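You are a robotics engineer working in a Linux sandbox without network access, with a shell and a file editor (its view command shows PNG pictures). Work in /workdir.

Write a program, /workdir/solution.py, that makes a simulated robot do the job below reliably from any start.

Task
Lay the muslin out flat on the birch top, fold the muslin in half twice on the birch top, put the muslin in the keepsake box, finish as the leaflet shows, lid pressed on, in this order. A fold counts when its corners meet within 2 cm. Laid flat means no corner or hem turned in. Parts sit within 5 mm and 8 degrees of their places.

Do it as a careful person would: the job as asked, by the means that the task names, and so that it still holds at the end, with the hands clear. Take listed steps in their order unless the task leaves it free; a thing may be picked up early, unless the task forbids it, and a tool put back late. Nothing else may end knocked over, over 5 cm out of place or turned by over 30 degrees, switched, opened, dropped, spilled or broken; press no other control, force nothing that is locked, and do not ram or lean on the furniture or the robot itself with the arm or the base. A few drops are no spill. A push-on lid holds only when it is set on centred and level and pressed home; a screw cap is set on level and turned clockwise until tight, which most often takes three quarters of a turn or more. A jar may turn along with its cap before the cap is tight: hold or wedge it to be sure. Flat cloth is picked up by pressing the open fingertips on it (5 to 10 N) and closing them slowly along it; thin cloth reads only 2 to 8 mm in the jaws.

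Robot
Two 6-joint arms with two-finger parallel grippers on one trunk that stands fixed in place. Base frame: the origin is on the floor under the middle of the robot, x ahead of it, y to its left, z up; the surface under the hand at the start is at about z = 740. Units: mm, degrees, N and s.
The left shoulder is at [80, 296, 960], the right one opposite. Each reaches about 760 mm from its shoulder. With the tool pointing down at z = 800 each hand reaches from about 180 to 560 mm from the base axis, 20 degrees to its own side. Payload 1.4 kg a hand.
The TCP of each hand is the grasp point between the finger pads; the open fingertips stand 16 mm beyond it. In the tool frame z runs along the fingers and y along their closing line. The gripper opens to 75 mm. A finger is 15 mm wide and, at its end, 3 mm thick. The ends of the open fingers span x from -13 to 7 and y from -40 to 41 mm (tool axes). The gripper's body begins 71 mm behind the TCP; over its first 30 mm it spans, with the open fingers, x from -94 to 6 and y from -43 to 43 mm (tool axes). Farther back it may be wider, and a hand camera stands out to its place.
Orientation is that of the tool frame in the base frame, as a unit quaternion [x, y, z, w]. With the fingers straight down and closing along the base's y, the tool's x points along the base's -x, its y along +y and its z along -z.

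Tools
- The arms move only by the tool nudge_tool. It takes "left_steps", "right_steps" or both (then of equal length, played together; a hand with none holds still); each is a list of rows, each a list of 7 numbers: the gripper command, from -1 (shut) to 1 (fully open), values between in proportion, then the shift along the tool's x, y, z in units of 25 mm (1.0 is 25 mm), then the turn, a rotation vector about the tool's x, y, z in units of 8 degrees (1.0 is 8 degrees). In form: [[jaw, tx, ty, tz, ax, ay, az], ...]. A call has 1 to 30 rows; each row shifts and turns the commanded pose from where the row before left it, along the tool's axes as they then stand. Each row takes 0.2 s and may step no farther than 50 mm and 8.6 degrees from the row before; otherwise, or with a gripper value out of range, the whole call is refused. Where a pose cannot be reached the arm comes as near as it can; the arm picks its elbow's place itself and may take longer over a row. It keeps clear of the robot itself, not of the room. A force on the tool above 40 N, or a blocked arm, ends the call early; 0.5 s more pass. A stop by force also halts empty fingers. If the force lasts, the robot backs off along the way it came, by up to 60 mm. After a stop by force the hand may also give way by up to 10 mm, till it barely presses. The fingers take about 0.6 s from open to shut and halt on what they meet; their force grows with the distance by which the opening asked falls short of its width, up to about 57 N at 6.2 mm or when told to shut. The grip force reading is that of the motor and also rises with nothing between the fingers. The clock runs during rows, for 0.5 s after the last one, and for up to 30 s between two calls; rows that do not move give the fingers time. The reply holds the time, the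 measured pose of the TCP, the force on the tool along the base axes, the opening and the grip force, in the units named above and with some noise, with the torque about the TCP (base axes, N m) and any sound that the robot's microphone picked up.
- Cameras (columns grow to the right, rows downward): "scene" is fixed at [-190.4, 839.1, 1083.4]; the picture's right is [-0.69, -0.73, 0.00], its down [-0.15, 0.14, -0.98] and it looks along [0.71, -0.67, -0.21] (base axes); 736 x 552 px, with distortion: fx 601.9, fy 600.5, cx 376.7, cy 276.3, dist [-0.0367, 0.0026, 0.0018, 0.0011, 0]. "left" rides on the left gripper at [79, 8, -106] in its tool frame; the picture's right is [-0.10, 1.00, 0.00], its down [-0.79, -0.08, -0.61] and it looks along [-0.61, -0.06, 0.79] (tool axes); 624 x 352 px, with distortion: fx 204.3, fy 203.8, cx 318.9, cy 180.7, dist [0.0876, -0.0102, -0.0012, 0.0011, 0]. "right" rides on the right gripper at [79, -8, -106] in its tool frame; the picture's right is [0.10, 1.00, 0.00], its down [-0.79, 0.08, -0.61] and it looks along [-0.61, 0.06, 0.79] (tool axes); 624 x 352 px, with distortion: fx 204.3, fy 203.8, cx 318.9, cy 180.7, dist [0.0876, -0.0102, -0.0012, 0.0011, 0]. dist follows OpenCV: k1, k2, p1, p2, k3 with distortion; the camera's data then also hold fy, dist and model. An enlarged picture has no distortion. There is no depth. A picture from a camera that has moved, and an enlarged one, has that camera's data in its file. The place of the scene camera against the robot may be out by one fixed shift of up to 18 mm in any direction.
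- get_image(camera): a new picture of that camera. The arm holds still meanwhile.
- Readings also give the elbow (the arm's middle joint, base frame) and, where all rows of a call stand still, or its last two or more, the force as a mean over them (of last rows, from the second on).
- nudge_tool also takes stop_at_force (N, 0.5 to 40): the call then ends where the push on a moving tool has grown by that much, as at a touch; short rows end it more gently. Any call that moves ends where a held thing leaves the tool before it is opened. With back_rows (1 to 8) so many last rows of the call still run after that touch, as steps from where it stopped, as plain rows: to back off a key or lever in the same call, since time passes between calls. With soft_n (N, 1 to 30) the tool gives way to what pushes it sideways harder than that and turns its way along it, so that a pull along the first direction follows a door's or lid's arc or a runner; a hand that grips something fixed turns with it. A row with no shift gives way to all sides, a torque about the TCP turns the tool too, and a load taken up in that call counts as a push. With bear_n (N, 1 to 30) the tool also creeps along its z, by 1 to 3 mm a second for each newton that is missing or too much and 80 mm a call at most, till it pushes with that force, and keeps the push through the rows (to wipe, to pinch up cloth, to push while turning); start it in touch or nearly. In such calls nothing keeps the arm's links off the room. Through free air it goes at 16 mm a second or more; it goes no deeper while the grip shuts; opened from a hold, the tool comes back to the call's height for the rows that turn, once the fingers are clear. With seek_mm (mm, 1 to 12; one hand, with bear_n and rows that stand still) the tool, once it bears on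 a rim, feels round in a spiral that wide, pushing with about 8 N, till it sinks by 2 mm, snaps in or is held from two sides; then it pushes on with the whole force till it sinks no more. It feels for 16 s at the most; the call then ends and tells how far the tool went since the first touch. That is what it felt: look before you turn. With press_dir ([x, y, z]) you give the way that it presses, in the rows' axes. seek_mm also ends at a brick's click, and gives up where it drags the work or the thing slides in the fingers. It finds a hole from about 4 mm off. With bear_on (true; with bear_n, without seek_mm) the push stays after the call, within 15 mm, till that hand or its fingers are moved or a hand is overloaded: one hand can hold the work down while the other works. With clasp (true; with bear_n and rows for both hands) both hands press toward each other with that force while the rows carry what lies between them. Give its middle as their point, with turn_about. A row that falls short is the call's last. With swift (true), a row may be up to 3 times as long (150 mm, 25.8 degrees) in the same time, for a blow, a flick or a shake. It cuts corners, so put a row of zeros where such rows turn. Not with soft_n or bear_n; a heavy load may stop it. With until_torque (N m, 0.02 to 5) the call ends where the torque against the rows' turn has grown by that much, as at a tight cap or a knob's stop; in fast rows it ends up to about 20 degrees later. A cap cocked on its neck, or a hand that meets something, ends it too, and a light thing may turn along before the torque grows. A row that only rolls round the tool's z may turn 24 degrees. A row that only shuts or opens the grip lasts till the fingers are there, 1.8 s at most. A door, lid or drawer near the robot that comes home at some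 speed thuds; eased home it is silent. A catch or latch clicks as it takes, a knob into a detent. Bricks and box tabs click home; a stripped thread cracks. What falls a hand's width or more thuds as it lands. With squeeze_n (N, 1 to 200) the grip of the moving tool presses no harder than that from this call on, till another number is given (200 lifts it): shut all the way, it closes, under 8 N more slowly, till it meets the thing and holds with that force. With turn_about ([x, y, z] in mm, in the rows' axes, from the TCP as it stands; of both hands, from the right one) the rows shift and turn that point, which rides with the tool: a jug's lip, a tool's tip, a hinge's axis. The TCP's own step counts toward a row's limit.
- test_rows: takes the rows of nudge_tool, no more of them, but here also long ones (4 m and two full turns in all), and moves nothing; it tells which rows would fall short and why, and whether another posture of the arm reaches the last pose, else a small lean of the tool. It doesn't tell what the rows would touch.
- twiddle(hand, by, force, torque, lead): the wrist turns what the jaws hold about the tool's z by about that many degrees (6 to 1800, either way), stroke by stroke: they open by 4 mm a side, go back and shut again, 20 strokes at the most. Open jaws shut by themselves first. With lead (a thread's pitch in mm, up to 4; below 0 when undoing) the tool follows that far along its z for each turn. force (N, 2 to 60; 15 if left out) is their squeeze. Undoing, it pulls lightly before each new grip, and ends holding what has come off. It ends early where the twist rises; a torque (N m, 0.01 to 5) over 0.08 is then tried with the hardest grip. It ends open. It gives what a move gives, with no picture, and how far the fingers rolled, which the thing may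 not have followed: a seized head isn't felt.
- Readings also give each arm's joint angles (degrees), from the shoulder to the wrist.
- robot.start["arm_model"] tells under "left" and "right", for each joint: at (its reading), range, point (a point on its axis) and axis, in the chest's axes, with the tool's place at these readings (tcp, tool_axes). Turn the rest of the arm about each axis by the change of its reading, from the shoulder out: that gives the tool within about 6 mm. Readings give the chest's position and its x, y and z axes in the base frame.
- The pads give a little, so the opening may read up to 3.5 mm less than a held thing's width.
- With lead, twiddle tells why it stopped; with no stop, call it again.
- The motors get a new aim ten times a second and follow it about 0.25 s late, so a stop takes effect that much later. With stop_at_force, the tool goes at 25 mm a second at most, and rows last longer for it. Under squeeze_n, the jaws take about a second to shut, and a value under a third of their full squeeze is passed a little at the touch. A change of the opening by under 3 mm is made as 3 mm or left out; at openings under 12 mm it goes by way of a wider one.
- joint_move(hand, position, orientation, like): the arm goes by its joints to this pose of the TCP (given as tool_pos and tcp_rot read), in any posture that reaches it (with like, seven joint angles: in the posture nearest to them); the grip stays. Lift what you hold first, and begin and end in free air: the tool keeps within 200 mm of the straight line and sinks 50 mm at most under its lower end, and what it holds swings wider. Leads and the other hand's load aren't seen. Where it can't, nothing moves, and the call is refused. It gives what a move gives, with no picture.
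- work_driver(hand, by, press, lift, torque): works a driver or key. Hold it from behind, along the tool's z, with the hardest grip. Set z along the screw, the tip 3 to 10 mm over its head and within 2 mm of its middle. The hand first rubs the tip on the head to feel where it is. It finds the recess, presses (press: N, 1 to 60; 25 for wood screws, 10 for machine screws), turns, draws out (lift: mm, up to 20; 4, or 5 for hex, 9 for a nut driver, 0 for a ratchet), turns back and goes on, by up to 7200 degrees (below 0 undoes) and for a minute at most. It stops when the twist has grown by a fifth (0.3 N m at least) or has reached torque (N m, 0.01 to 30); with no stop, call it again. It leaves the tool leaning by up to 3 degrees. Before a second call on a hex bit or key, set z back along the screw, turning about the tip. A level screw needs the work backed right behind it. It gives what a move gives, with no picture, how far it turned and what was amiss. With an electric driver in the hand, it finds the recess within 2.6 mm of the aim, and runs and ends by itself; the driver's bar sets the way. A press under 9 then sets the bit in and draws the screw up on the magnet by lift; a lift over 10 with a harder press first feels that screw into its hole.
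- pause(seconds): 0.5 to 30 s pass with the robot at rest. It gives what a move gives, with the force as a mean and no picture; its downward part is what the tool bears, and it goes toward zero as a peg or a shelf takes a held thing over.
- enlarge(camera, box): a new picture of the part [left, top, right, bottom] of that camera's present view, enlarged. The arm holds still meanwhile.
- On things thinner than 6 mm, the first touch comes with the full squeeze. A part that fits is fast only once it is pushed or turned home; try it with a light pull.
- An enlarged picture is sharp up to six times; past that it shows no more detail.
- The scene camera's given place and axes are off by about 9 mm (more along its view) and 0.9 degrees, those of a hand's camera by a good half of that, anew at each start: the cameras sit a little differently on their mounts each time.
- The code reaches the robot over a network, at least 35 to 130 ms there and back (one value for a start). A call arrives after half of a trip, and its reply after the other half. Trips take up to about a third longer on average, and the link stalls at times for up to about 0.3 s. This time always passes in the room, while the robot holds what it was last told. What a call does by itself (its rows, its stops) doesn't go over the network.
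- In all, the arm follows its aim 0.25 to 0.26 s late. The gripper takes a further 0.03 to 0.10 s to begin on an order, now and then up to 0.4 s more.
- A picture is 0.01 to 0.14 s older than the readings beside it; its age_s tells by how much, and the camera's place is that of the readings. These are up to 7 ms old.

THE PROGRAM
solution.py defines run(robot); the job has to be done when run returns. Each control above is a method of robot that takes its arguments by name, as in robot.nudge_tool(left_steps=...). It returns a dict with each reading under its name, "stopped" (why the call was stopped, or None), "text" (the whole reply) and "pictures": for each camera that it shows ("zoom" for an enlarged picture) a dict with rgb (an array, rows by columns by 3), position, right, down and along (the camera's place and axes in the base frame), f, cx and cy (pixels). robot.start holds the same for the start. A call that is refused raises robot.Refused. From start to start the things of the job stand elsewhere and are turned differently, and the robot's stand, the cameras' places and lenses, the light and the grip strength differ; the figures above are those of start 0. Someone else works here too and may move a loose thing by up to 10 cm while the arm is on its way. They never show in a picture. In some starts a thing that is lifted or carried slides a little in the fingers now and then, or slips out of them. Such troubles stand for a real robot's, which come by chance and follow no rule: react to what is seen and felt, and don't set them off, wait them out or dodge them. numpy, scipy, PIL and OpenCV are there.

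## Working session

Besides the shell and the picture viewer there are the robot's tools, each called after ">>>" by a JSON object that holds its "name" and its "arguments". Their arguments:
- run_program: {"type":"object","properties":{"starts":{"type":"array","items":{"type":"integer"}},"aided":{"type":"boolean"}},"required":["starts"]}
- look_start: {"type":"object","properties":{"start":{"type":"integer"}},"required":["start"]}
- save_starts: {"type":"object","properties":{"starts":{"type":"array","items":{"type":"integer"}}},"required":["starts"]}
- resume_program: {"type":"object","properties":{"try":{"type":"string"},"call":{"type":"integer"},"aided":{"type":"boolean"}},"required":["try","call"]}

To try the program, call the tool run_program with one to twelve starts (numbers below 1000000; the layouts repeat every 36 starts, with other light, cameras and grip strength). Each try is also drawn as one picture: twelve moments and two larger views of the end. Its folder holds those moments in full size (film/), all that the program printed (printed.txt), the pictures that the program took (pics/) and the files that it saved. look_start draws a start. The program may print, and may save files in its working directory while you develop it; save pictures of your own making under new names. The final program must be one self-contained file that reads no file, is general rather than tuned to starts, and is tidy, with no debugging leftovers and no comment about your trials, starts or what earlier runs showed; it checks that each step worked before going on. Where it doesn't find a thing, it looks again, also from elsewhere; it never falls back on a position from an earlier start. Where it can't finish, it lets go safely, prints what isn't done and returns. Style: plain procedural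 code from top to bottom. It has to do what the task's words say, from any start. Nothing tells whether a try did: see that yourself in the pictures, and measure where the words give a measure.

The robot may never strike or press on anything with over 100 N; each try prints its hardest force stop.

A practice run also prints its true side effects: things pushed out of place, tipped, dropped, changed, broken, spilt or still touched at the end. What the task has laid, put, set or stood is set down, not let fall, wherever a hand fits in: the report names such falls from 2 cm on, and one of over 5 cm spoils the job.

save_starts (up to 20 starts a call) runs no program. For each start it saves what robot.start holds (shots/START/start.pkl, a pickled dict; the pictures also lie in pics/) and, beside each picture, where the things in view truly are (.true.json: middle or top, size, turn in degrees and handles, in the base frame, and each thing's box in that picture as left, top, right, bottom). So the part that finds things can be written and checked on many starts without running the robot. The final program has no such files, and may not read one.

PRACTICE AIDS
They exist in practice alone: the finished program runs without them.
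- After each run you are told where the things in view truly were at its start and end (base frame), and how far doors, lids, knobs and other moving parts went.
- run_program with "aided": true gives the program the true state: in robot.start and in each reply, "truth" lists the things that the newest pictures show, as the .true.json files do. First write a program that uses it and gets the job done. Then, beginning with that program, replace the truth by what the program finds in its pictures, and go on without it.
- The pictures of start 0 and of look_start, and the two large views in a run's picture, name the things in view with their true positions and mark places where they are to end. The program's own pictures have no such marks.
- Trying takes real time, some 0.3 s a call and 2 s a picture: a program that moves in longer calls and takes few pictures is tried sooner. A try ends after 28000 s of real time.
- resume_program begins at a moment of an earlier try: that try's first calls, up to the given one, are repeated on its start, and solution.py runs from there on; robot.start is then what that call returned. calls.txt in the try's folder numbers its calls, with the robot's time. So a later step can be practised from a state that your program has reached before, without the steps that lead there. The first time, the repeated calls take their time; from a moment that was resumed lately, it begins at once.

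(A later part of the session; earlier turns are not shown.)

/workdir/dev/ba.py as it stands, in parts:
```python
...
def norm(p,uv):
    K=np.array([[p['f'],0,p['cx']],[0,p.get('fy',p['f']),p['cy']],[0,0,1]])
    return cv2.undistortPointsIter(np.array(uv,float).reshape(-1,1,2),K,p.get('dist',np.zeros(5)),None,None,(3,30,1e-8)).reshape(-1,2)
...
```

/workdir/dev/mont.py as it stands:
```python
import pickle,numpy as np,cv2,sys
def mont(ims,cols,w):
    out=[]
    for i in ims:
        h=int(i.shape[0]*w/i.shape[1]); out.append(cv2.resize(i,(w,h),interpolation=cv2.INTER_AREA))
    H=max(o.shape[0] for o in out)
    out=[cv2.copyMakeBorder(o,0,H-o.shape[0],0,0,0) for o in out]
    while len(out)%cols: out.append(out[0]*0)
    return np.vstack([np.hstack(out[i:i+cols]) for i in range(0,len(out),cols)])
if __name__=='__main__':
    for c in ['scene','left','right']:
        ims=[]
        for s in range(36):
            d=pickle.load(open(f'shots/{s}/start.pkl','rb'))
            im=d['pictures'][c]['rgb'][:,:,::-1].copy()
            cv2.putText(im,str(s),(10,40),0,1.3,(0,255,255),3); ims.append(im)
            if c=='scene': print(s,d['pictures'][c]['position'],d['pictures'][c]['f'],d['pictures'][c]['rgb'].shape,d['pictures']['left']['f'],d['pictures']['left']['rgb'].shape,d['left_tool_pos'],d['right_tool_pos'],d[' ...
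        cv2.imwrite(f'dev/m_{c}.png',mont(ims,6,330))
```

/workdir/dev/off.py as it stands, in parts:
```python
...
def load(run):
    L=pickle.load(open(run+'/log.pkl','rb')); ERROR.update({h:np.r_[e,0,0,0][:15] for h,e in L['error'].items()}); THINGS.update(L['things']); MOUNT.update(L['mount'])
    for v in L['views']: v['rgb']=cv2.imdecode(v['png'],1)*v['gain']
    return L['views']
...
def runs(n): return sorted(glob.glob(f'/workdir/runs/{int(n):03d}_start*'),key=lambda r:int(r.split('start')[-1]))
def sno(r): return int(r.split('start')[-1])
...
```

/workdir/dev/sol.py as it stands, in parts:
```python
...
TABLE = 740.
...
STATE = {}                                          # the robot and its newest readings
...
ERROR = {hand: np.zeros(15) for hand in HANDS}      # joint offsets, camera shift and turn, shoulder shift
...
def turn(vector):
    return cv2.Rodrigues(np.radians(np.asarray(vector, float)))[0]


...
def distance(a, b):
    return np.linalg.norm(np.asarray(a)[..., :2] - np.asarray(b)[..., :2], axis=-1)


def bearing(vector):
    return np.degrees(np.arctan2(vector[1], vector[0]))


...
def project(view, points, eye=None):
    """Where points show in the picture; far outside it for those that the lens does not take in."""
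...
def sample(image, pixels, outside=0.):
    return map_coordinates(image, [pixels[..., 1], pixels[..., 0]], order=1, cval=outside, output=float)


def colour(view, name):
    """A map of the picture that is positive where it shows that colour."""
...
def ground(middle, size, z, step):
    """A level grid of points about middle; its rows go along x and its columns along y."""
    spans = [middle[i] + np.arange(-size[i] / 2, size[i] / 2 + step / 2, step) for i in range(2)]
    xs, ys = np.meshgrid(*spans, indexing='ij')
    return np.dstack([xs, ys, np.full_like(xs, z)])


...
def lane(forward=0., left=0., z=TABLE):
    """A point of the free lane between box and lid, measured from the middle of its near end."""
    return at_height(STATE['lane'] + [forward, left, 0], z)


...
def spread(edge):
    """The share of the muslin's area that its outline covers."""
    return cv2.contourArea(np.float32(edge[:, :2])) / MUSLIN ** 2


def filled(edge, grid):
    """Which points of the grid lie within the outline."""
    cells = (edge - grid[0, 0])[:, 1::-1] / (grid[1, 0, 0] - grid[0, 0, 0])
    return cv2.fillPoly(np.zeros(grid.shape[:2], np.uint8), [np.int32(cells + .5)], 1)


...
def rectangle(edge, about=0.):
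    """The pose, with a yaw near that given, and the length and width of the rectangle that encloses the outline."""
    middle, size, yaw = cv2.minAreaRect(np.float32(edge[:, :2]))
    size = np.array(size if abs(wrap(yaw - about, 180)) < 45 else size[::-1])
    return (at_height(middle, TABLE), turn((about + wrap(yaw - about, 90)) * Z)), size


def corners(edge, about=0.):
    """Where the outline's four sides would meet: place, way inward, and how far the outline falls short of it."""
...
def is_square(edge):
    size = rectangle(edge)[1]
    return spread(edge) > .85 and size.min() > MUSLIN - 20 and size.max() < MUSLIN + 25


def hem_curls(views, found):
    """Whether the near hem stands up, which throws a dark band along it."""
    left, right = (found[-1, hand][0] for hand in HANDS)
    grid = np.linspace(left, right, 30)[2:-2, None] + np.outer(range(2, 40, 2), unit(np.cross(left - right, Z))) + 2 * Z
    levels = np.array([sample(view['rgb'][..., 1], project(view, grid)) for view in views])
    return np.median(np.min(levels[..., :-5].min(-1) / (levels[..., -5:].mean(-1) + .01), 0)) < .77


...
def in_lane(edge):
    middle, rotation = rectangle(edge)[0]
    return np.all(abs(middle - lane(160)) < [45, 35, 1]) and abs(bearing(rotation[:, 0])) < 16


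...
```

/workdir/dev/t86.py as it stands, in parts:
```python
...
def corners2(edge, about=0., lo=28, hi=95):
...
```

```bash
cd /workdir/dev && cat > t88.py <<'EOF'
from t86 import *
rows=pickle.load(open('t86.pkl','rb'))
for r in rows:
    e=r['e']
    if not r['tag'].startswith(sys.argv[1]) or not is_square(e) or spread(e)<.93: continue
    for v in r['views']: v['rgb']=cv2.imdecode(v['png'],1)*v['gain']
    STATE['lane']=r['lane']; F=corners(e); G=corners2(e); C=r['C']; t=[]
    for key in F:
        q,inw,g2=G[key]; i=np.argmin(distance(C,q)); t.append('%2.0f/%2.0f'%((C[i]-q)@inw,C[i][2]-740))
    g=np.array([F[k][2] for k in F]); l=np.array([G[k][2] for k in F]); m,R=rectangle(e)[0]
    new=l.max()<8.5 and g.max()<13 and spread(e)>.96
    print(f"{r['tag']:10} {r['open']:.2f} sp {spread(e):.3f}",g.round().astype(int),l.round().astype(int),' '.join(t),'lane' if not in_lane(e) else '',(m-lane(160))[:2].round().astype(int),round(bearing(R[:,0])),'CURL' if hem_curls(r['views'],F) else '','NEW' if new else '')
EOF
python3 t88.py 126
```

```text
126.0.3    0.97 sp 0.992 [ 9 10  3  7] [2 8 4 3]  2/16  8/10  1/ 4  4/ 1  [-16  -4] -3  NEW
126.0.4    0.98 sp 1.004 [4 4 5 5] [3 3 4 2]  2/10  2/ 4  1/ 4  1/ 1  [-30  -8] -3  NEW
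126.1.6    0.93 sp 0.966 [13 23  5  0] [ 6  1 -2  0]  8/13 28/19 -4/11  6/ 4  [-33 -17] -4  
126.1.7    0.96 sp 0.991 [7 5 7 1] [4 5 0 0]  5/12  5/17 -2/11 -3/ 1  [-44 -13] -4  NEW
126.2.4    0.98 sp 0.988 [4 1 3 2] [ 0  2 -1  2] -1/ 4 -2/ 2 -5/ 2 -2/ 1  [-3  2] -3  NEW
126.3.3    0.97 sp 0.973 [ 8  7 29  8] [5 6 7 5]  3/ 1  4/ 9  6/ 1 -1/ 1  [-23  10] 4 CURL 
126.3.5    0.97 sp 0.994 [ 3  7 12  9] [3 0 4 5]  3/ 1 -1/13  5/ 9  0/ 1  [-15  -1] 0 CURL NEW
126.3.6    1.00 sp 1.001 [ 4  4 14  5] [4 6 7 3]  3/ 1  4/ 8  7/ 8 -4/ 1  [-14   1] 0 CURL 
126.3.8    0.97 sp 0.998 [ 7  5 11  7] [4 3 8 3]  1/ 2  1/14  7/ 9 -3/ 1  [-12  -4] -2 CURL NEW
126.3.9    0.97 sp 0.993 [ 6  5 17  7] [ 3  1 12  3]  1/ 1 -1/14  9/ 5 -3/ 1  [-7  2] -2 CURL 
126.3.11   0.95 sp 0.971 [ 1  2 17  7] [2 2 8 2] -0/ 3  4/14  6/10 -4/ 1  [-14  -2] -3 CURL 
126.3.12   0.96 sp 0.973 [ 1  2 18  6] [ 2  1 15  2] -1/ 3  3/14 12/ 8 -4/ 1  [-13   0] -3 CURL 
126.3.14   0.90 sp 0.930 [ 3  7 25  2] [ 1  4 10 -1] -1/12  6/17  8/ 9 12/ 2  [-25  -7] -6 CURL 
126.3.15   0.94 sp 0.965 [ 2  5 22  1] [ 2  2 16  0] -0/12  2/13 14/ 9  8/ 1  [-24  -8] -7 CURL 
126.3.18   0.94 sp 0.973 [ 5 13 24  8] [ 0 -1 18  2]  2/ 9 -1/12 14/ 1 11/ 5  [-34 -10] -9 CURL 
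126.5.4    0.95 sp 0.976 [ 9  9 -3  0] [ 6  2 -4 -6]  3/ 1 -2/12 -5/ 6 -6/ 6  [-5  2] 0 CURL NEW
126.5.5    0.96 sp 0.981 [ 5  6 -1  0] [ 2  4 -4 -5] -1/ 1  1/10 -8/ 6 -6/ 5  [-11   2] 0 CURL NEW
126.6.4    0.93 sp 0.959 [15  3  4 11] [14 -9  2  7] 16/ 1 -10/ 1 -3/ 1  9/ 1  [-19   5] 0 CURL 
126.6.5    0.96 sp 0.991 [11  6  9  0] [ 9  3 11 -2]  8/ 2 11/14 13/12  0/17  [-16  -7] -1  
126.6.6    0.96 sp 0.978 [ 7  7 13  3] [ 5  2 12 -1]  4/ 1  9/14 12/13  1/17  [-25   0] 0  
126.6.7    0.95 sp 0.986 [6 5 4 7] [3 1 2 4]  5/ 3 -1/ 1  1/ 8  7/ 1  [-7  4] 0 CURL NEW
126.6.8    0.97 sp 1.004 [4 5 4 9] [2 2 4 6]  1/ 3 -0/ 1  1/ 8  3/ 1  [-15  11] 0 CURL NEW
126.6.9    0.95 sp 0.975 [ 4  6  4 -1] [ 2  1  5 -3] -4/14 10/ 8  2/ 4 -1/ 9  [-10  -6] -2 CURL NEW
126.6.10   0.98 sp 1.000 [11  1  4  7] [10  1  0  5] 11/ 8 -2/ 1 -4/ 3  2/ 1  [ 0 12] 4 CURL 
126.6.11   0.98 sp 1.006 [11  1  4  7] [11  1  0  5] 16/ 1 -2/ 1 -4/ 3  2/ 1  [-9 18] 3  
126.6.12   0.95 sp 0.984 [ 0  4  9 -2] [-3  1 10 -1] -5/10 11/ 7 14/12 -1/ 8  [-16  -8] -2 CURL 
126.6.14   0.93 sp 0.951 [ 3 -4  4  6] [ 4 -5  0  3]  8/ 9 -7/ 1 -4/ 4  9/ 1  [-10   2] 0 CURL 
126.6.15   0.96 sp 0.988 [3 3 6 0] [ 5  2  5 -3]  3/ 1 12/ 7 10/13 -4/10  [-14  -9] -4 CURL NEW
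126.6.16   0.95 sp 0.973 [ 1 -3  0  8] [4 2 0 4]  8/ 7  0/ 1 -1/10  5/ 1  [-4  2] 2 CURL NEW
126.6.17   0.96 sp 0.982 [ 8  5  6 -2] [ 8  1  6 -3]  5/ 1 11/ 7 10/13 -1/13  [-18  -4] -2 CURL NEW
126.6.18   0.97 sp 0.984 [6 5 7 1] [4 0 6 0]  1/ 1 11/ 7  8/13  1/13  [-20  -3] -2 CURL NEW
126.6.19   0.97 sp 0.991 [4 2 3 9] [3 0 3 2]  6/ 8 -2/ 1  1/ 7  4/ 1  [-5  3] 2 CURL NEW
126.6.20   0.92 sp 0.956 [6 4 6 8] [2 1 3 5]  6/ 8 -2/ 1  3/ 7  7/ 1  [6 0] -1 CURL 
126.6.21   0.99 sp 1.024 [12  2  3 11] [11  0  5 12] 14/ 1 -1/ 1  2/ 7 16/ 1  [-4  1] -1 CURL 
126.6.22   0.98 sp 1.002 [4 2 9 0] [ 3 -1 10  1]  0/ 1  9/ 8 13/13  2/ 9  [ -9 -14] -5 CURL 
126.6.23   0.98 sp 1.001 [2 2 5 0] [ 2 -1  6  2]  1/ 1  9/ 8  5/15  2/ 9  [-1 -8] -6 CURL NEW
126.8.2    0.96 sp 0.976 [0 6 5 8] [-2  6  1  6] -3/ 6  1/ 7 -3/ 1  2/ 1  [-4  5] -2  NEW
126.8.3    0.96 sp 0.975 [0 6 6 7] [-1  6  1  6] -2/ 6  0/ 7 -3/ 1  2/ 1  [-4  6] -2  NEW
126.8.4    0.92 sp 0.945 [4 2 5 7] [-1  3  1  5] -2/ 5  1/ 7 -3/ 1  3/ 1  [2 2] -4  
126.8.5    0.93 sp 0.950 [5 3 7 6] [0 4 2 5] -1/ 5  1/ 7 -3/ 1  3/ 2  [3 3] -4  
126.8.6    0.96 sp 0.978 [ 2  5 10  9] [0 3 4 2] -1/ 6  1/ 8 -0/ 4 -3/ 4  [10  2] -5  NEW
126.8.8    0.96 sp 0.985 [6 2 5 7] [3 4 3 1]  0/14 -0/ 3 -1/ 1 -2/ 4  [-11  11] 1  NEW
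126.8.9    0.97 sp 0.989 [8 3 5 5] [8 5 4 3]  7/13  0/ 3 -2/ 1 -1/ 4  [-13   9] 2  NEW
126.8.11   0.96 sp 0.983 [ 6 -1  5  6] [2 0 0 3]  4/14 -2/ 3 -3/ 2 -1/ 4  [-6  4] 3  NEW
126.8.12   0.98 sp 0.998 [ 7 -1  5  6] [5 0 2 5]  2/ 3 -2/ 3 -2/ 2 -1/ 4  [-8  4] 4  NEW
126.10.5   0.96 sp 0.975 [9 2 3 5] [-1  2  2  4]  0/26 -1/ 4 -1/ 2  2/ 1  [-6 23] 2  NEW
126.10.6   0.97 sp 0.986 [4 1 2 6] [2 3 0 5]  1/12  0/ 5 -4/ 2  1/ 1  [-11  28] 3  NEW
126.10.12  0.96 sp 0.978 [ 3 13  8  0] [ 3 11  6  3]  1/ 4 19/13  1/ 1  2/ 5  [-11 -15] -8 CURL 
126.10.13  0.97 sp 0.992 [ 1  7 14 -1] [ 3  8 12  3]  2/ 4  8/15 19/ 1 -1/ 4  [ -6 -10] -8  
126.10.15  0.96 sp 0.986 [ 3  7 17  2] [ 3  1 11  4]  1/ 4  7/10 22/ 1 -0/ 3  [ -2 -11] -4 CURL 
126.10.16  0.98 sp 1.000 [ 0  8 16  0] [ 3  9 12  3]  1/ 4  8/11 19/ 1 -3/ 1  [ -9 -15] -5  
126.10.17  0.96 sp 0.982 [11 -1  0  6] [ 3 -2  2  5] 11/11 -5/ 3  1/ 6  3/ 1  [-8 13] 4  NEW
126.10.18  0.97 sp 0.993 [ 8 -2  1  5] [ 6 -1  3  5]  9/16 -5/ 3  1/ 6  2/ 1  [-19  17] 5  NEW
126.15.2   0.98 sp 0.997 [ 3  7 13  5] [1 5 0 0] -0/ 1  2/14 -2/24 -3/11  [ -5 -12] -3  NEW
126.15.3   0.98 sp 1.000 [2 8 5 6] [3 8 0 1]  2/ 1  5/11 -3/14 -3/12  [-11 -14] -2  NEW
126.15.4   0.98 sp 1.004 [6 1 0 6] [2 2 0 4]  3/ 5 -2/ 3 -2/ 4 -0/ 1  [-8 16] 6  NEW
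126.15.5   0.99 sp 1.006 [8 1 2 6] [5 3 2 7]  4/10 -1/ 1 -3/ 3  1/ 1  [-21  23] 6 CURL NEW
126.15.6   0.96 sp 0.993 [5 7 6 3] [3 2 4 3]  3/ 1  4/13 -0/ 1 -1/ 6  [-12  -1] 1 CURL NEW
126.15.7   1.00 sp 1.012 [2 9 8 1] [3 7 3 0]  3/ 1  4/12 -1/ 1 -5/ 6  [-19  -6] 1 CURL NEW
126.15.8   0.97 sp 0.996 [10  1  2  6] [4 1 0 4]  6/14 -2/ 1 -1/ 7  0/ 1  [-11  11] 4  NEW
126.15.9   0.99 sp 1.001 [5 1 3 7] [5 1 1 7]  6/ 9 -2/ 1 -3/ 7  1/ 1  [-17  13] 5 CURL NEW
126.21.4   0.98 sp 1.005 [ 9  3  5 11] [ 6  2  4 10]  7/ 1 -2/ 2  2/ 2  3/ 1  [-2 -1] -2 CURL 
126.21.5   0.98 sp 0.998 [12  2  5 13] [11  2  4 13] 11/ 1 -0/ 2 -1/ 2 10/ 1  [  4 -10] -2  
126.21.6   0.99 sp 1.011 [ 3  9 14  2] [ 2  3 16  0]  2/ 8  3/15 18/16 -2/ 8  [-8 -7] -1 CURL 
126.21.7   1.00 sp 1.018 [3 8 7 2] [1 8 9 1]  1/ 8  6/ 9  7/12 -3/ 8  [-13 -10] -2  
126.33.12  0.92 sp 0.938 [ 0  3 20  3] [ 5  4 -5  2]  3/ 1  2/ 6 15/12 -0/ 9  [-15  10] 7  
126.33.14  0.94 sp 0.969 [-4  4 15  7] [ 4  4 14  5]  3/ 7  2/ 2 25/ 1  1/ 1  [ 4 -1] 0  
126.33.15  0.94 sp 0.969 [-4  4 16  7] [ 3  4 14  5]  2/ 7  2/ 2 25/ 1  1/ 1  [ 6 -2] -1  
126.33.16  0.92 sp 0.959 [ 0 12 15  5] [ 3  9 18  5]  2/ 1 11/ 1 29/ 1  0/ 1  [-8 -4] -1  
126.33.17  0.95 sp 0.965 [-1 14 14  4] [ 4 13 18  4]  4/ 1 15/ 1 26/ 1 -2/ 1  [-16 -10] -2  
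126.33.18  0.93 sp 0.956 [-1 16 14  5] [ 2 12 15  4] -2/ 2 11/ 1 27/ 1  1/ 2  [-2 -3] 0  
126.33.19  0.93 sp 0.957 [-1 17 15  2] [ 2 13 21  3] -1/ 2 19/ 1 27/ 1 -3/ 1  [-14 -13] 0  
126.33.22  0.93 sp 0.956 [ 0  9 15  6] [-1 19 10  3] -3/11 28/15 14/ 9  2/ 8  [-6 -6] -2  
126.33.23  0.93 sp 0.962 [ 0  4 15  5] [-1 16 12  3] -3/11 17/22 16/ 9  1/ 8  [-10  -6] -2  
126.33.24  0.95 sp 0.966 [ 4  6 13  5] [ 3 16 10  2] -1/17 18/24 16/10 -0/ 6  [-12   2] -1  
126.33.25  0.95 sp 0.971 [ 2  5 14  5] [ 0 17  9  4] -2/16 19/22 15/10  0/ 5  [-17   0] -2  
126.35.3   0.94 sp 0.965 [-5  8  2  2] [-6  1 -2  1] -9/ 2 -0/13 -2/ 8  1/ 5  [-14  -7] 2  NEW
126.35.4   0.96 sp 0.991 [-2  5  3  1] [-4  6 -1  2] -7/ 2  4/12 -2/ 9 -1/ 5  [-19  -7] 1  NEW
```

```bash
cd /workdir && sed -n 1,110p src/p2_see.py; grep -n "hem_curls" runs/126_start6/out.txt runs/126_start15/out.txt | cut -c1-100; cat dev/t75.py | head -30
```

```text
# ---------------------------------------------------------------- pictures

BALANCE = {}                                        # colour gains that give the wood one hue in both cameras
MOUNT = {}                                          # each camera's given pose in its tool's axes


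def balance_colours(hand, rgb):
    pixels = cv2.blur(rgb.astype(np.float32), (3, 3)).reshape(-1, 3) + 4
    red, blue = np.log(pixels[:, 0] / pixels[:, 1]), np.log(pixels[:, 2] / pixels[:, 1])
    warm = (pixels[:, 0] > 70) & (red > .1) & (blue < -.2)
    warm &= blue < np.median(blue[warm])
    gains = np.exp([.17 - np.median(red[warm]), 0, -.33 - np.median(blue[warm])])
    BALANCE[hand] = (gains / np.median(pixels[warm, 1])).astype(np.float32)


def as_view(hand, shot):
    position, rotation = reading(hand)
    axes = np.array([shot['right'], shot['down'], shot['along']]).T
    return {'hand': hand, 'rgb': shot['rgb'] * BALANCE[hand], 'joints': joints(hand, reading(hand)),
            'mount': (rotation.T @ (shot['position'] - position), rotation.T @ axes),
            'focal': np.array([shot['f'], shot.get('fy', shot['f'])]), 'centre': np.array([shot['cx'], shot['cy']]),
            'dist': np.array(shot.get('dist', np.zeros(5)), float)}


def picture(hand):
    return as_view(hand, STATE['robot'].get_image(camera=hand)['pictures'][hand])


def camera(view, error=None, play_in_joints=0):
    error = ERROR[view['hand']] if error is None else error
    position, rotation = true_pose(view['hand'], view['joints'] + play_in_joints, error)
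    return position + rotation @ (view['mount'][0] + error[6:9]), rotation @ view['mount'][1] @ turn(error[9:12])


def project(view, points, eye=None):
    """Where points show in the picture; far outside it for those that the lens does not take in."""
    position, rotation = eye or camera(view)
    local = (points - position) @ rotation
    u, v = np.moveaxis(local[..., :2] / np.maximum(local[..., 2:], 1e-3), -1, 0)
    k1, k2, p1, p2, k3 = view['dist']
    r = np.minimum(u * u + v * v, 6)
    gain = 1 + r * (k1 + r * (k2 + r * k3))
    bent = [u * gain + 2 * p1 * u * v + p2 * (r + 2 * u * u), v * gain + p1 * (r + 2 * v * v) + 2 * p2 * u * v]
    return np.stack(bent, -1) * view['focal'] + view['centre']


def sample(image, pixels, outside=0.):
    return map_coordinates(image, [pixels[..., 1], pixels[..., 0]], order=1, cval=outside, output=float)


def colour(view, name):
    """A map of the picture that is positive where it shows that colour."""
    if name not in view:
        r, g, b = np.moveaxis(cv2.GaussianBlur(view['rgb'], (0, 0), .7) + .03, -1, 0)
        red, blue = np.log(r / g), np.log(b / g)
        view[name] = {
            'dark': lambda: .36 - np.maximum(np.maximum(r, g), b),
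            'blue': lambda: np.minimum(blue - red - .12, blue + .02),
            'green': lambda: np.minimum(-red - .04, .04 - blue),
            'red': lambda: red - blue / 2 - .62,
            'pink': lambda: np.minimum(red - .28, blue + .08),
            'wood': lambda: np.minimum(np.minimum(red - .03, .4 - red), -blue - .14),
            'white': lambda: .16 - np.hypot(red - .01, blue + .05),
            'grey': lambda: .2 - np.hypot(red + .05, blue - .02),
        }[name]()
        if name != 'dark':
            view[name] = np.minimum(view[name], .1 - colour(view, 'dark'))
    return view[name]


def ground(middle, size, z, step):
    """A level grid of points about middle; its rows go along x and its columns along y."""
    spans = [middle[i] + np.arange(-size[i] / 2, size[i] / 2 + step / 2, step) for i in range(2)]
    xs, ys = np.meshgrid(*spans, indexing='ij')
    return np.dstack([xs, ys, np.full_like(xs, z)])


# ---------------------------------------------------------------- fitting shapes to outlines

def cuboid(size, spacing=6.):
    """Points on a cuboid's edges, each with the edge's direction and the normals of its two faces."""
    low, high = np.array([[-size[0] / 2, -size[1] / 2, 0], [size[0] / 2, size[1] / 2, size[2]]])
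    axes, edges = np.eye(3), []
    for along, a, b in ((0, 1, 2), (1, 0, 2), (2, 0, 1)):
        for sign_a, sign_b in ((-1, -1), (-1, 1), (1, -1), (1, 1)):
            corner = np.where(axes[a] * sign_a + axes[b] * sign_b > 0, high, low)
            for run in np.arange(spacing / 2, size[along] - 1, spacing):
                edges.append([corner + axes[along] * run, axes[along], axes[a] * sign_a, axes[b] * sign_b])
    return np.array(edges)


def top_edges(edges):
    """Those edges of an upright shape that run round its top, made to count from every side."""
    top = edges[edges[:, 3, 2] + edges[:, 2, 2] > .5]
    return np.stack([top[:, 0], top[:, 1], 0 * top[:, 1] + Z, (top[:, 2] + top[:, 3] - Z) / 10 - Z], 1)


SIZE = {'box': (208, 208, 70), 'lid': (216, 216, 20), 'tray': (56, 199, 20), 'tin': (41, 41, 25), 'brick': (45, 25, 24)}
SYMMETRY = {'box': 90, 'lid': 90, 'tray': 180, 'tin': 15, 'brick': 180}
COLOUR = {'box': 'blue', 'lid': 'blue', 'tray': 'white', 'tin': 'grey', 'brick': 'red'}
EDGES = {'box': cuboid(SIZE['box']), 'lid': cuboid(SIZE['lid']), 'brick': cuboid((44, 24, 23.5), 2.),
         'tray': top_edges(cuboid(SIZE['tray'], 3.)),
         'tin': top_edges(np.array([[20.1 * heading(a) + 25 * Z, heading(a + 90), heading(a), Z] for a in range(0, 360, 6)]))}
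CONTRASTS = {                                       # other colours, and a mix of channels that falls toward them
    'blue': [(('wood', 'white'), (-1, 0, 1))],
    'white': [(('wood', 'white'), (0, 0, 1)), (('blue', 'green'), (1, 0, 0))],
    'grey': [(('wood',), (-1, 0, 1)), (('white', 'blue', 'green'), (1, 0, 0))],
    'red': [(('wood', 'white', 'blue', 'green'), (1, -1, 0))]}
runs/126_start6/out.txt:84:[341 t439]   hem_curls -> . []
runs/126_start6/out.txt:106:[409 t540]   hem_curls -> . []
runs/126_start6/out.txt:128:[484 t643]   hem_curls -> . []
runs/126_start6/out.txt:137:[506 t678]   hem_curls -> . []
runs/126_start6/out.txt:151:[545 t733]   hem_curls -> . []
runs/126_start6/out.txt:160:[569 t772]   hem_curls -> . []
runs/126_start6/out.txt:194:[679 t900]   hem_curls -> . []
runs/126_start15/out.txt:78:[359 t465]   hem_curls -> . []
from off import *
import re
def hem_shade(views, edge):
    found = corners(edge); a, b = found[-1, 'left'][0], found[-1, 'right'][0]
    inward = unit(np.cross(a - b, Z))
    grid = np.linspace(a, b, 30)[2:-2, None] + np.arange(2, 40, 2)[:, None] * inward + 2 * Z
    levels = np.array([sample(view['rgb'][..., 1], project(view, grid)) for view in views])
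    ratio = np.min(levels[..., :-5].min(-1) / (levels[..., -5:].mean(-1)+.01), 0)
    return np.percentile(ratio,[25,50,75])
for run in (124,125):
  for r in runs(run):
    V=load(r); STATE.update(pickle.load(open(r+'/log.pkl','rb'))['state']); O=[v for v in V if 'see_muslin' in v['tag']]
    txt=open(r+'/out.txt').read().split('\n'); n=-1; flat=[]
    for l in txt:
        if ' look ' in l and 'muslin' in l: n=int(l.split('look ')[1].split()[0])
        if 'FLAT' in l: flat.append([n,None])
        if 'MEET once' in l and flat: flat[-1][1]=sorted(float(x) for x in re.findall(r'\d+',l.split('once')[1]))[:2]
    for n,err in flat:
        vs=O[2*n:2*n+2]; e=muslin_outline(vs,lane(120)); print(run,sno(r),err,(100*hem_shade(vs,e)).round(), round(spread(e),3))
ims=[]
for run in (121,124,125):
  for r in runs(run):
    V=load(r); STATE.update(pickle.load(open(r+'/log.pkl','rb'))['state'])
    W=[v for v in V if 'watch_muslin' in v['tag'] and 'fold_again' in v['tag'] and 'draw_muslin' not in v['tag']][-2:]
    if len(W)<2: continue
    m=W[1]['truth']['muslin']; C=np.array(m['own_corners']); D=np.linalg.norm(C[:,None]-C,axis=-1).max()
    mid=np.array(m['centre']); ims.append(label(np.hstack([top(v,mid,(190,190),746,1) for v in W]),f'{run}_{sno(r)} {D:.0f}'))
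cv2.imwrite('a.png',mont(ims,4,390))
```

```bash
cd /workdir/dev && python3 - <<'EOF'
from off import *
rows=pickle.load(open('t86.pkl','rb')); E={}
for r in rows:
    n,s,k=r['tag'].split('.')
    if (n,s) not in E: E[n,s]=pickle.load(open(f'../runs/{n}_start{s}/log.pkl','rb'))['error']
    r['error']=E[n,s]
pickle.dump(rows,open('t86.pkl','wb'))
EOF
sed -i "s/    for v in r\['views'\]: v\['rgb'\]=/    ERROR.update(r['error'])\n    for v in r['views']: v['rgb']=/" t87.py t88.py; python3 t87.py; python3 t88.py 126 | grep -E "CURL|NEW" | cut -c1-140
```

```text
end -1 478
 flat corners: gap pct [ 3.6  6.3  9.6 16.6] local [2.7 4.9 6.1 7.4] excess [  8.   35.   94.  209.2] 159
  under 23 gap [ 0.1  9.3 15.2 18.7 20.3] local [-7.5  5.8 11.2 13.3 14.8] in [13.  14.8 17.8 23.4 34.3] excess [  4.1  11.   67.  173.  328.2]
  z4-8 84 gap [-4.1  1.3  3.3  6.2 10.8] local [-5.4 -0.3  1.8  3.6  9.6] in [-3.4 -0.5  2.   9.1 19.9] excess [  0.    3.5  21.   51.5 235.6]
  z9-12 86 gap [-2.8  2.8  5.4  8.2 12.7] local [-5.1  1.5  4.5  6.2  8.8] in [-5.6 -0.3  3.9  6.8 17.8] excess [  0.    2.   29.   87.2 283.8]
  z13+ 110 gap [ 0.5  3.4  5.7  8.7 16.5] local [-1.8  1.1  2.8  5.6 16.1] in [-2.7  0.5  3.6  8.9 26.7] excess [  0.    0.   17.   86.5 316.4]
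end 1 478
 flat corners: gap pct [ 5.2  7.5 11.  14.8] local [3.6 5.4 6.7 8.1] excess [ 6.  25.5 52.8 95.6] 198
  under 35 gap [ 5.3 13.3 15.5 23.  25.7] local [-0.5  3.1 12.2 16.3 18.9] in [14.2 19.  25.  27.9 30.9] excess [  0.    4.5  65.  147.5 231.8]
  z4-8 107 gap [-1.3  1.   2.7  4.9 10.1] local [-4.1 -0.2  1.6  3.4  6.5] in [-6.2 -3.  -0.4  1.3 10.1] excess [  0.    0.    6.   33.5 102.7]
  z9-12 73 gap [ 0.1  2.1  5.1 12.6 18.5] local [-2.5  0.4  3.3  8.8 14.6] in [-3.9 -1.3  2.   7.9 19.3] excess [  0.    3.   19.   68.  152.6]
  z13+ 53 gap [ 0.3  4.9  8.9 16.4 18.6] local [-0.8  1.9  6.4 10.  16.1] in [-2.4  2.1  7.9 12.7 19.1] excess [  1.2  42.   98.  194.  537.6]
126.0.3    0.97 sp 0.992 [ 9 10  3  7] [2 8 4 3]  2/16  8/10  1/ 4  4/ 1  [-16  -4] -3  NEW
126.0.4    0.98 sp 1.004 [4 4 5 5] [3 3 4 2]  2/10  2/ 4  1/ 4  1/ 1  [-30  -8] -3  NEW
126.1.7    0.96 sp 0.991 [7 5 7 1] [4 5 0 0]  5/12  5/17 -2/11 -3/ 1  [-44 -13] -4  NEW
126.2.4    0.98 sp 0.988 [4 1 3 2] [ 0  2 -1  2] -1/ 4 -2/ 2 -5/ 2 -2/ 1  [-3  2] -3  NEW
126.3.5    0.97 sp 0.994 [ 3  7 12  9] [3 0 4 5]  3/ 1 -1/13  5/ 9  0/ 1  [-15  -1] 0  NEW
126.3.8    0.97 sp 0.998 [ 7  5 11  7] [4 3 8 3]  1/ 2  1/14  7/ 9 -3/ 1  [-12  -4] -2  NEW
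126.3.11   0.95 sp 0.971 [ 1  2 17  7] [2 2 8 2] -0/ 3  4/14  6/10 -4/ 1  [-14  -2] -3 CURL 
126.3.12   0.96 sp 0.973 [ 1  2 18  6] [ 2  1 15  2] -1/ 3  3/14 12/ 8 -4/ 1  [-13   0] -3 CURL 
126.3.14   0.90 sp 0.930 [ 3  7 25  2] [ 1  4 10 -1] -1/12  6/17  8/ 9 12/ 2  [-25  -7] -6 CURL 
126.3.15   0.94 sp 0.965 [ 2  5 22  1] [ 2  2 16  0] -0/12  2/13 14/ 9  8/ 1  [-24  -8] -7 CURL 
126.3.18   0.94 sp 0.973 [ 5 13 24  8] [ 0 -1 18  2]  2/ 9 -1/12 14/ 1 11/ 5  [-34 -10] -9 CURL 
126.5.4    0.95 sp 0.976 [ 9  9 -3  0] [ 6  2 -4 -6]  3/ 1 -2/12 -5/ 6 -6/ 6  [-5  2] 0  NEW
126.5.5    0.96 sp 0.981 [ 5  6 -1  0] [ 2  4 -4 -5] -1/ 1  1/10 -8/ 6 -6/ 5  [-11   2] 0  NEW
126.6.7    0.95 sp 0.986 [6 5 4 7] [3 1 2 4]  5/ 3 -1/ 1  1/ 8  7/ 1  [-7  4] 0  NEW
126.6.8    0.97 sp 1.004 [4 5 4 9] [2 2 4 6]  1/ 3 -0/ 1  1/ 8  3/ 1  [-15  11] 0  NEW
126.6.9    0.95 sp 0.975 [ 4  6  4 -1] [ 2  1  5 -3] -4/14 10/ 8  2/ 4 -1/ 9  [-10  -6] -2 CURL NEW
126.6.12   0.95 sp 0.984 [ 0  4  9 -2] [-3  1 10 -1] -5/10 11/ 7 14/12 -1/ 8  [-16  -8] -2 CURL 
126.6.14   0.93 sp 0.951 [ 3 -4  4  6] [ 4 -5  0  3]  8/ 9 -7/ 1 -4/ 4  9/ 1  [-10   2] 0 CURL 
126.6.15   0.96 sp 0.988 [3 3 6 0] [ 5  2  5 -3]  3/ 1 12/ 7 10/13 -4/10  [-14  -9] -4 CURL NEW
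126.6.16   0.95 sp 0.973 [ 1 -3  0  8] [4 2 0 4]  8/ 7  0/ 1 -1/10  5/ 1  [-4  2] 2 CURL NEW
126.6.17   0.96 sp 0.982 [ 8  5  6 -2] [ 8  1  6 -3]  5/ 1 11/ 7 10/13 -1/13  [-18  -4] -2 CURL NEW
126.6.18   0.97 sp 0.984 [6 5 7 1] [4 0 6 0]  1/ 1 11/ 7  8/13  1/13  [-20  -3] -2 CURL NEW
126.6.19   0.97 sp 0.991 [4 2 3 9] [3 0 3 2]  6/ 8 -2/ 1  1/ 7  4/ 1  [-5  3] 2  NEW
126.6.22   0.98 sp 1.002 [4 2 9 0] [ 3 -1 10  1]  0/ 1  9/ 8 13/13  2/ 9  [ -9 -14] -5 CURL 
126.6.23   0.98 sp 1.001 [2 2 5 0] [ 2 -1  6  2]  1/ 1  9/ 8  5/15  2/ 9  [-1 -8] -6  NEW
126.8.2    0.96 sp 0.976 [0 6 5 8] [-2  6  1  6] -3/ 6  1/ 7 -3/ 1  2/ 1  [-4  5] -2  NEW
126.8.3    0.96 sp 0.975 [0 6 6 7] [-1  6  1  6] -2/ 6  0/ 7 -3/ 1  2/ 1  [-4  6] -2  NEW
126.8.6    0.96 sp 0.978 [ 2  5 10  9] [0 3 4 2] -1/ 6  1/ 8 -0/ 4 -3/ 4  [10  2] -5  NEW
126.8.8    0.96 sp 0.985 [6 2 5 7] [3 4 3 1]  0/14 -0/ 3 -1/ 1 -2/ 4  [-11  11] 1 CURL NEW
126.8.9    0.97 sp 0.989 [8 3 5 5] [8 5 4 3]  7/13  0/ 3 -2/ 1 -1/ 4  [-13   9] 2  NEW
126.8.11   0.96 sp 0.983 [ 6 -1  5  6] [2 0 0 3]  4/14 -2/ 3 -3/ 2 -1/ 4  [-6  4] 3 CURL NEW
126.8.12   0.98 sp 0.998 [ 7 -1  5  6] [5 0 2 5]  2/ 3 -2/ 3 -2/ 2 -1/ 4  [-8  4] 4  NEW
126.10.5   0.96 sp 0.975 [9 2 3 5] [-1  2  2  4]  0/26 -1/ 4 -1/ 2  2/ 1  [-6 23] 2  NEW
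126.10.6   0.97 sp 0.986 [4 1 2 6] [2 3 0 5]  1/12  0/ 5 -4/ 2  1/ 1  [-11  28] 3  NEW
126.10.17  0.96 sp 0.982 [11 -1  0  6] [ 3 -2  2  5] 11/11 -5/ 3  1/ 6  3/ 1  [-8 13] 4  NEW
126.10.18  0.97 sp 0.993 [ 8 -2  1  5] [ 6 -1  3  5]  9/16 -5/ 3  1/ 6  2/ 1  [-19  17] 5  NEW
126.15.2   0.98 sp 0.997 [ 3  7 13  5] [1 5 0 0] -0/ 1  2/14 -2/24 -3/11  [ -5 -12] -3  NEW
126.15.3   0.98 sp 1.000 [2 8 5 6] [3 8 0 1]  2/ 1  5/11 -3/14 -3/12  [-11 -14] -2  NEW
126.15.4   0.98 sp 1.004 [6 1 0 6] [2 2 0 4]  3/ 5 -2/ 3 -2/ 4 -0/ 1  [-8 16] 6  NEW
126.15.5   0.99 sp 1.006 [8 1 2 6] [5 3 2 7]  4/10 -1/ 1 -3/ 3  1/ 1  [-21  23] 6  NEW
126.15.6   0.96 sp 0.993 [5 7 6 3] [3 2 4 3]  3/ 1  4/13 -0/ 1 -1/ 6  [-12  -1] 1 CURL NEW
126.15.7   1.00 sp 1.012 [2 9 8 1] [3 7 3 0]  3/ 1  4/12 -1/ 1 -5/ 6  [-19  -6] 1  NEW
126.15.8   0.97 sp 0.996 [10  1  2  6] [4 1 0 4]  6/14 -2/ 1 -1/ 7  0/ 1  [-11  11] 4  NEW
126.15.9   0.99 sp 1.001 [5 1 3 7] [5 1 1 7]  6/ 9 -2/ 1 -3/ 7  1/ 1  [-17  13] 5  NEW
126.35.3   0.94 sp 0.965 [-5  8  2  2] [-6  1 -2  1] -9/ 2 -0/13 -2/ 8  1/ 5  [-14  -7] 2  NEW
126.35.4   0.96 sp 0.991 [-2  5  3  1] [-4  6 -1  2] -7/ 2  4/12 -2/ 9 -1/ 5  [-19  -7] 1  NEW
```

```bash
cd /workdir/dev && cat > t89.py <<'EOF'
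from off import *
import re
P=lambda l: np.array([[float(x) for x in m] for m in re.findall(r'\((-?\d+),(-?\d+),(-?\d+)\)',l)])
for n in sys.argv[1].split(','):
  for r in runs(n):
    L=open(r+'/out.txt').read().split('\n'); last=None; flat=None
    for l in L:
        if ' muslin (' in l: last=P(l)
        if 'FLAT' in l: flat=last
        if 'MEET once' in l: once=last
        if 'MEET twice' in l:
            far=np.argsort(-flat[:,0]); fl,fr=sorted(far[:2],key=lambda i:-flat[i,1]); nl,nr=sorted(far[2:],key=lambda i:-flat[i,1])
            yaw=[float(x) for x in re.findall(r'float64\(([\d.]+)\), \d+, -',"\n".join(L))][0]; R=turn(yaw*Z)
            d=(last-last[fr])@R
            print(n,sno(r),'flat z',flat[[fl,fr,nl,nr],2].astype(int),'| once L',(once[nl]-once[fl]).astype(int),'R',(once[nr]-once[fr]).astype(int),'z',once[[fl,fr],2].astype(int),'| twice nr',d[nr].round().astype(int),'nl',d[nl].round().astype(int),'fl',d[fl].round().astype(int),'z',int(last[fr,2]),'max',round(np.linalg.norm(last[:,None]-last,axis=-1).max()),'2d',round(distance(last[:,None],last).max()))
EOF
python3 t89.py 125,126
cat > t90.py <<'EOF'
from t86 import *
rows=pickle.load(open('t86.pkl','rb')); out=[]
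for r in rows:
    e=r['e']
    if not is_square(e): continue
    ERROR.update(r['error'])
    for v in r['views']: v['rgb']=cv2.imdecode(v['png'],1)*v['gain']
    F=corners(e); G=corners2(e)
    for key in F:
        p,inw,gap=F[key]; q,_,g2=G[key]; C=r['C']; i=np.argmin(distance(C,p))
        if gap<7: continue
        grid=ground(p+15*inw,(90,90),TABLE+2,1.); near=distance(grid,p+max(gap,0)*inw)<30; sh=[]
        ins=cv2.distanceTransform(filled(e,grid),cv2.DIST_L2,5)>2
        for v in r['views']:
            u=project(v,grid); g=cv2.erode(np.uint8(sample(colour(v,'green'),u)>0),np.ones((5,5),np.uint8))>0; lv=sample(v['rgb'][...,1],u)
            sh.append(np.percentile(lv[g&near],3)/np.median(lv[g]) if (g&near).sum()>100 else 1)
        out.append((key[0],gap,(C[i]-q)@inw,C[i][2]-740,min(sh),sh[key[1]=='left']))
    r['views']=None
A=np.array(out)
for end in (-1,1):
    B=A[A[:,0]==end]
    for name,m in (('flat',(B[:,3]<=3)&(B[:,2]<8)),('under',(B[:,3]<=3)&(B[:,2]>=8)),('z4-8',(B[:,3]>3)&(B[:,3]<=8)),('z9-12',(B[:,3]>8)&(B[:,3]<=12)),('z13+',(B[:,3]>12))):
        print(end,name,m.sum(),np.percentile(100*B[m,4],[5,25,50,75,95]),np.percentile(100*B[m,5],[5,25,50,75,95]))
EOF
python3 t90.py
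```

```text
125 0 flat z [ 3  4 10  4] | once L [-1 -1 -8] R [ 0  2 -4] z [9 5] | twice nr [-3 -1 -3] nl [-21  67  12] fl [ -2 -14   3] z 4 max 84 2d 84
125 2 flat z [10  1  1  1] | once L [-5 -2 -5] R [-7 -3  3] z [15  2] | twice nr [-5 -2  0] nl [3 1 2] fl [ 1 -8  0] z 1 max 9 2d 9
125 3 flat z [2 1 2 1] | once L [-2 -5 -1] R [ 1 -5 -1] z [6 2] | twice nr [-1 -5  0] nl [-2 -7  6] fl [ -3 -15   2] z 1 max 15 2d 15
125 5 flat z [ 1  3 11  1] | once L [-6  3  0] R [ 1  3 -4] z [ 1 11] | twice nr [ 1  3 -3] nl [-6  5 12] fl [-8  5 -1] z 6 max 17 2d 9
125 6 flat z [1 4 1 1] | once L [ 1 -1 -2] R [-6 -3 -3] z [10 16] | twice nr [-7 -2  0] nl [-7 -1  1] fl [-14  -6   3] z 9 max 15 2d 15
125 8 flat z [1 2 1 1] | once L [ 0  0 -1] R [ 6 -4 -4] z [7 5] | twice nr [ 2 -5 -2] nl [0 0 6] fl [-6 -4  7] z 3 max 12 2d 8
125 15 flat z [1 6 1 1] | once L [-2 -9 -1] R [-5  0 -3] z [ 6 15] | twice nr [-5 -1 -3] nl [-3 10 -2] fl [-5 -5 -1] z 14 max 14 2d 14
125 33 flat z [ 7  6 15 13] | once L [-25   4  -7] R [-26   9  -6] z [8 7] | twice nr [-28   7  -5] nl [-9  6 23] fl [ 2  1 -2] z 6 max 34 2d 30
125 35 flat z [ 1  4  1 10] | once L [ 2  2 -2] R [-4  3 -4] z [3 5] | twice nr [-4  1 -2] nl [-7 -9 -1] fl [ -9 -10  -2] z 3 max 13 2d 13
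126 0 flat z [ 4  1 10  4] | once L [-2  0 -3] R [-9  2  7] z [4 6] | twice nr [-6  0  0] nl [-2  2 17] fl [ 5 -8  7] z 4 max 18 2d 14
126 1 flat z [11  1 12 17] | once L [ -9   4 -12] R [-5  1 -2] z [13  3] | twice nr [-5  2  0] nl [-15   4  15] fl [-5  1  4] z 1 max 22 2d 16
126 2 flat z [2 1 4 2] | once L [-2 -1 -2] R [ 3  3 -2] z [10  3] | twice nr [1 3 0] nl [3 2 7] fl [ 2 -3  2] z 1 max 8 2d 6
126 5 flat z [ 6  5  1 10] | once L [-6  3 -2] R [ 1  4 -8] z [9 9] | twice nr [ 0  4 -3] nl [-4  1  1] fl [-2 -1  0] z 4 max 6 2d 5
126 8 flat z [2 4 3 3] | once L [-2 -4 -2] R [-6 -1  2] z [6 9] | twice nr [-7 -5 -1] nl [-3  0 11] fl [-4 -9  7] z 2 max 13 2d 10
126 10 flat z [ 2  1 12  5] | once L [-2 -2 -1] R [ 4 -7 -2] z [2 3] | twice nr [ 2 -8 -1] nl [ 38 122  11] fl [ -5 -28   0] z 2 max 157 2d 156
126 15 flat z [7 1 9 1] | once L [-2 -3 -9] R [-5 -1  0] z [10  9] | twice nr [-4 -2  0] nl [-4  5 13] fl [-1 -4  3] z 8 max 15 2d 9
126 21 flat z [12  8  8  9] | once L [ -2   7 -12] R [ -4  -4 -11] z [13 12] | twice nr [-5 -4 -7] nl [-5  8 13] fl [-4  5  0] z 8 max 23 2d 11
126 35 flat z [ 9  5  2 12] | once L [-3  2 -1] R [ 0  6 -5] z [9 6] | twice nr [ 0  4 -1] nl [4 2 3] fl [-1 -4  0] z 2 max 8 2d 8
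-1 flat 36 [44.4 57.5 69.6 79.1 86.3] [44.4 57.5 75.7 82.4 90.5]
-1 under 25 [41.5 51.3 73.5 78.  86.4] [41.5 51.4 75.1 81.6 86.4]
-1 z4-8 17 [48.5 59.5 69.8 74.3 82.9] [48.5 66.4 74.  77.1 93.5]
-1 z9-12 35 [33.3 54.2 60.5 76.6 88. ] [33.3 54.2 65.5 78.2 88.1]
-1 z13+ 46 [42.4 55.9 59.1 65.2 71.2] [42.4 58.9 62.8 69.1 77.3]
1 flat 59 [41.8 84.9 89.6 92.9 94.5] [41.8 88.4 91.7 93.5 95.2]
1 under 36 [36.1 72.2 87.  91.7 95.2] [36.1 87.1 92.5 94.5 95.4]
1 z4-8 12 [39.6 50.4 85.5 90.3 93.3] [39.6 50.4 90.  92.  93.3]
1 z9-12 27 [34.6 38.7 56.1 83.5 91.8] [34.6 38.7 56.1 86.7 92.3]
1 z13+ 31 [37.4 42.7 49.2 69.5 91.4] [37.4 42.7 49.2 72.1 91.4]
```

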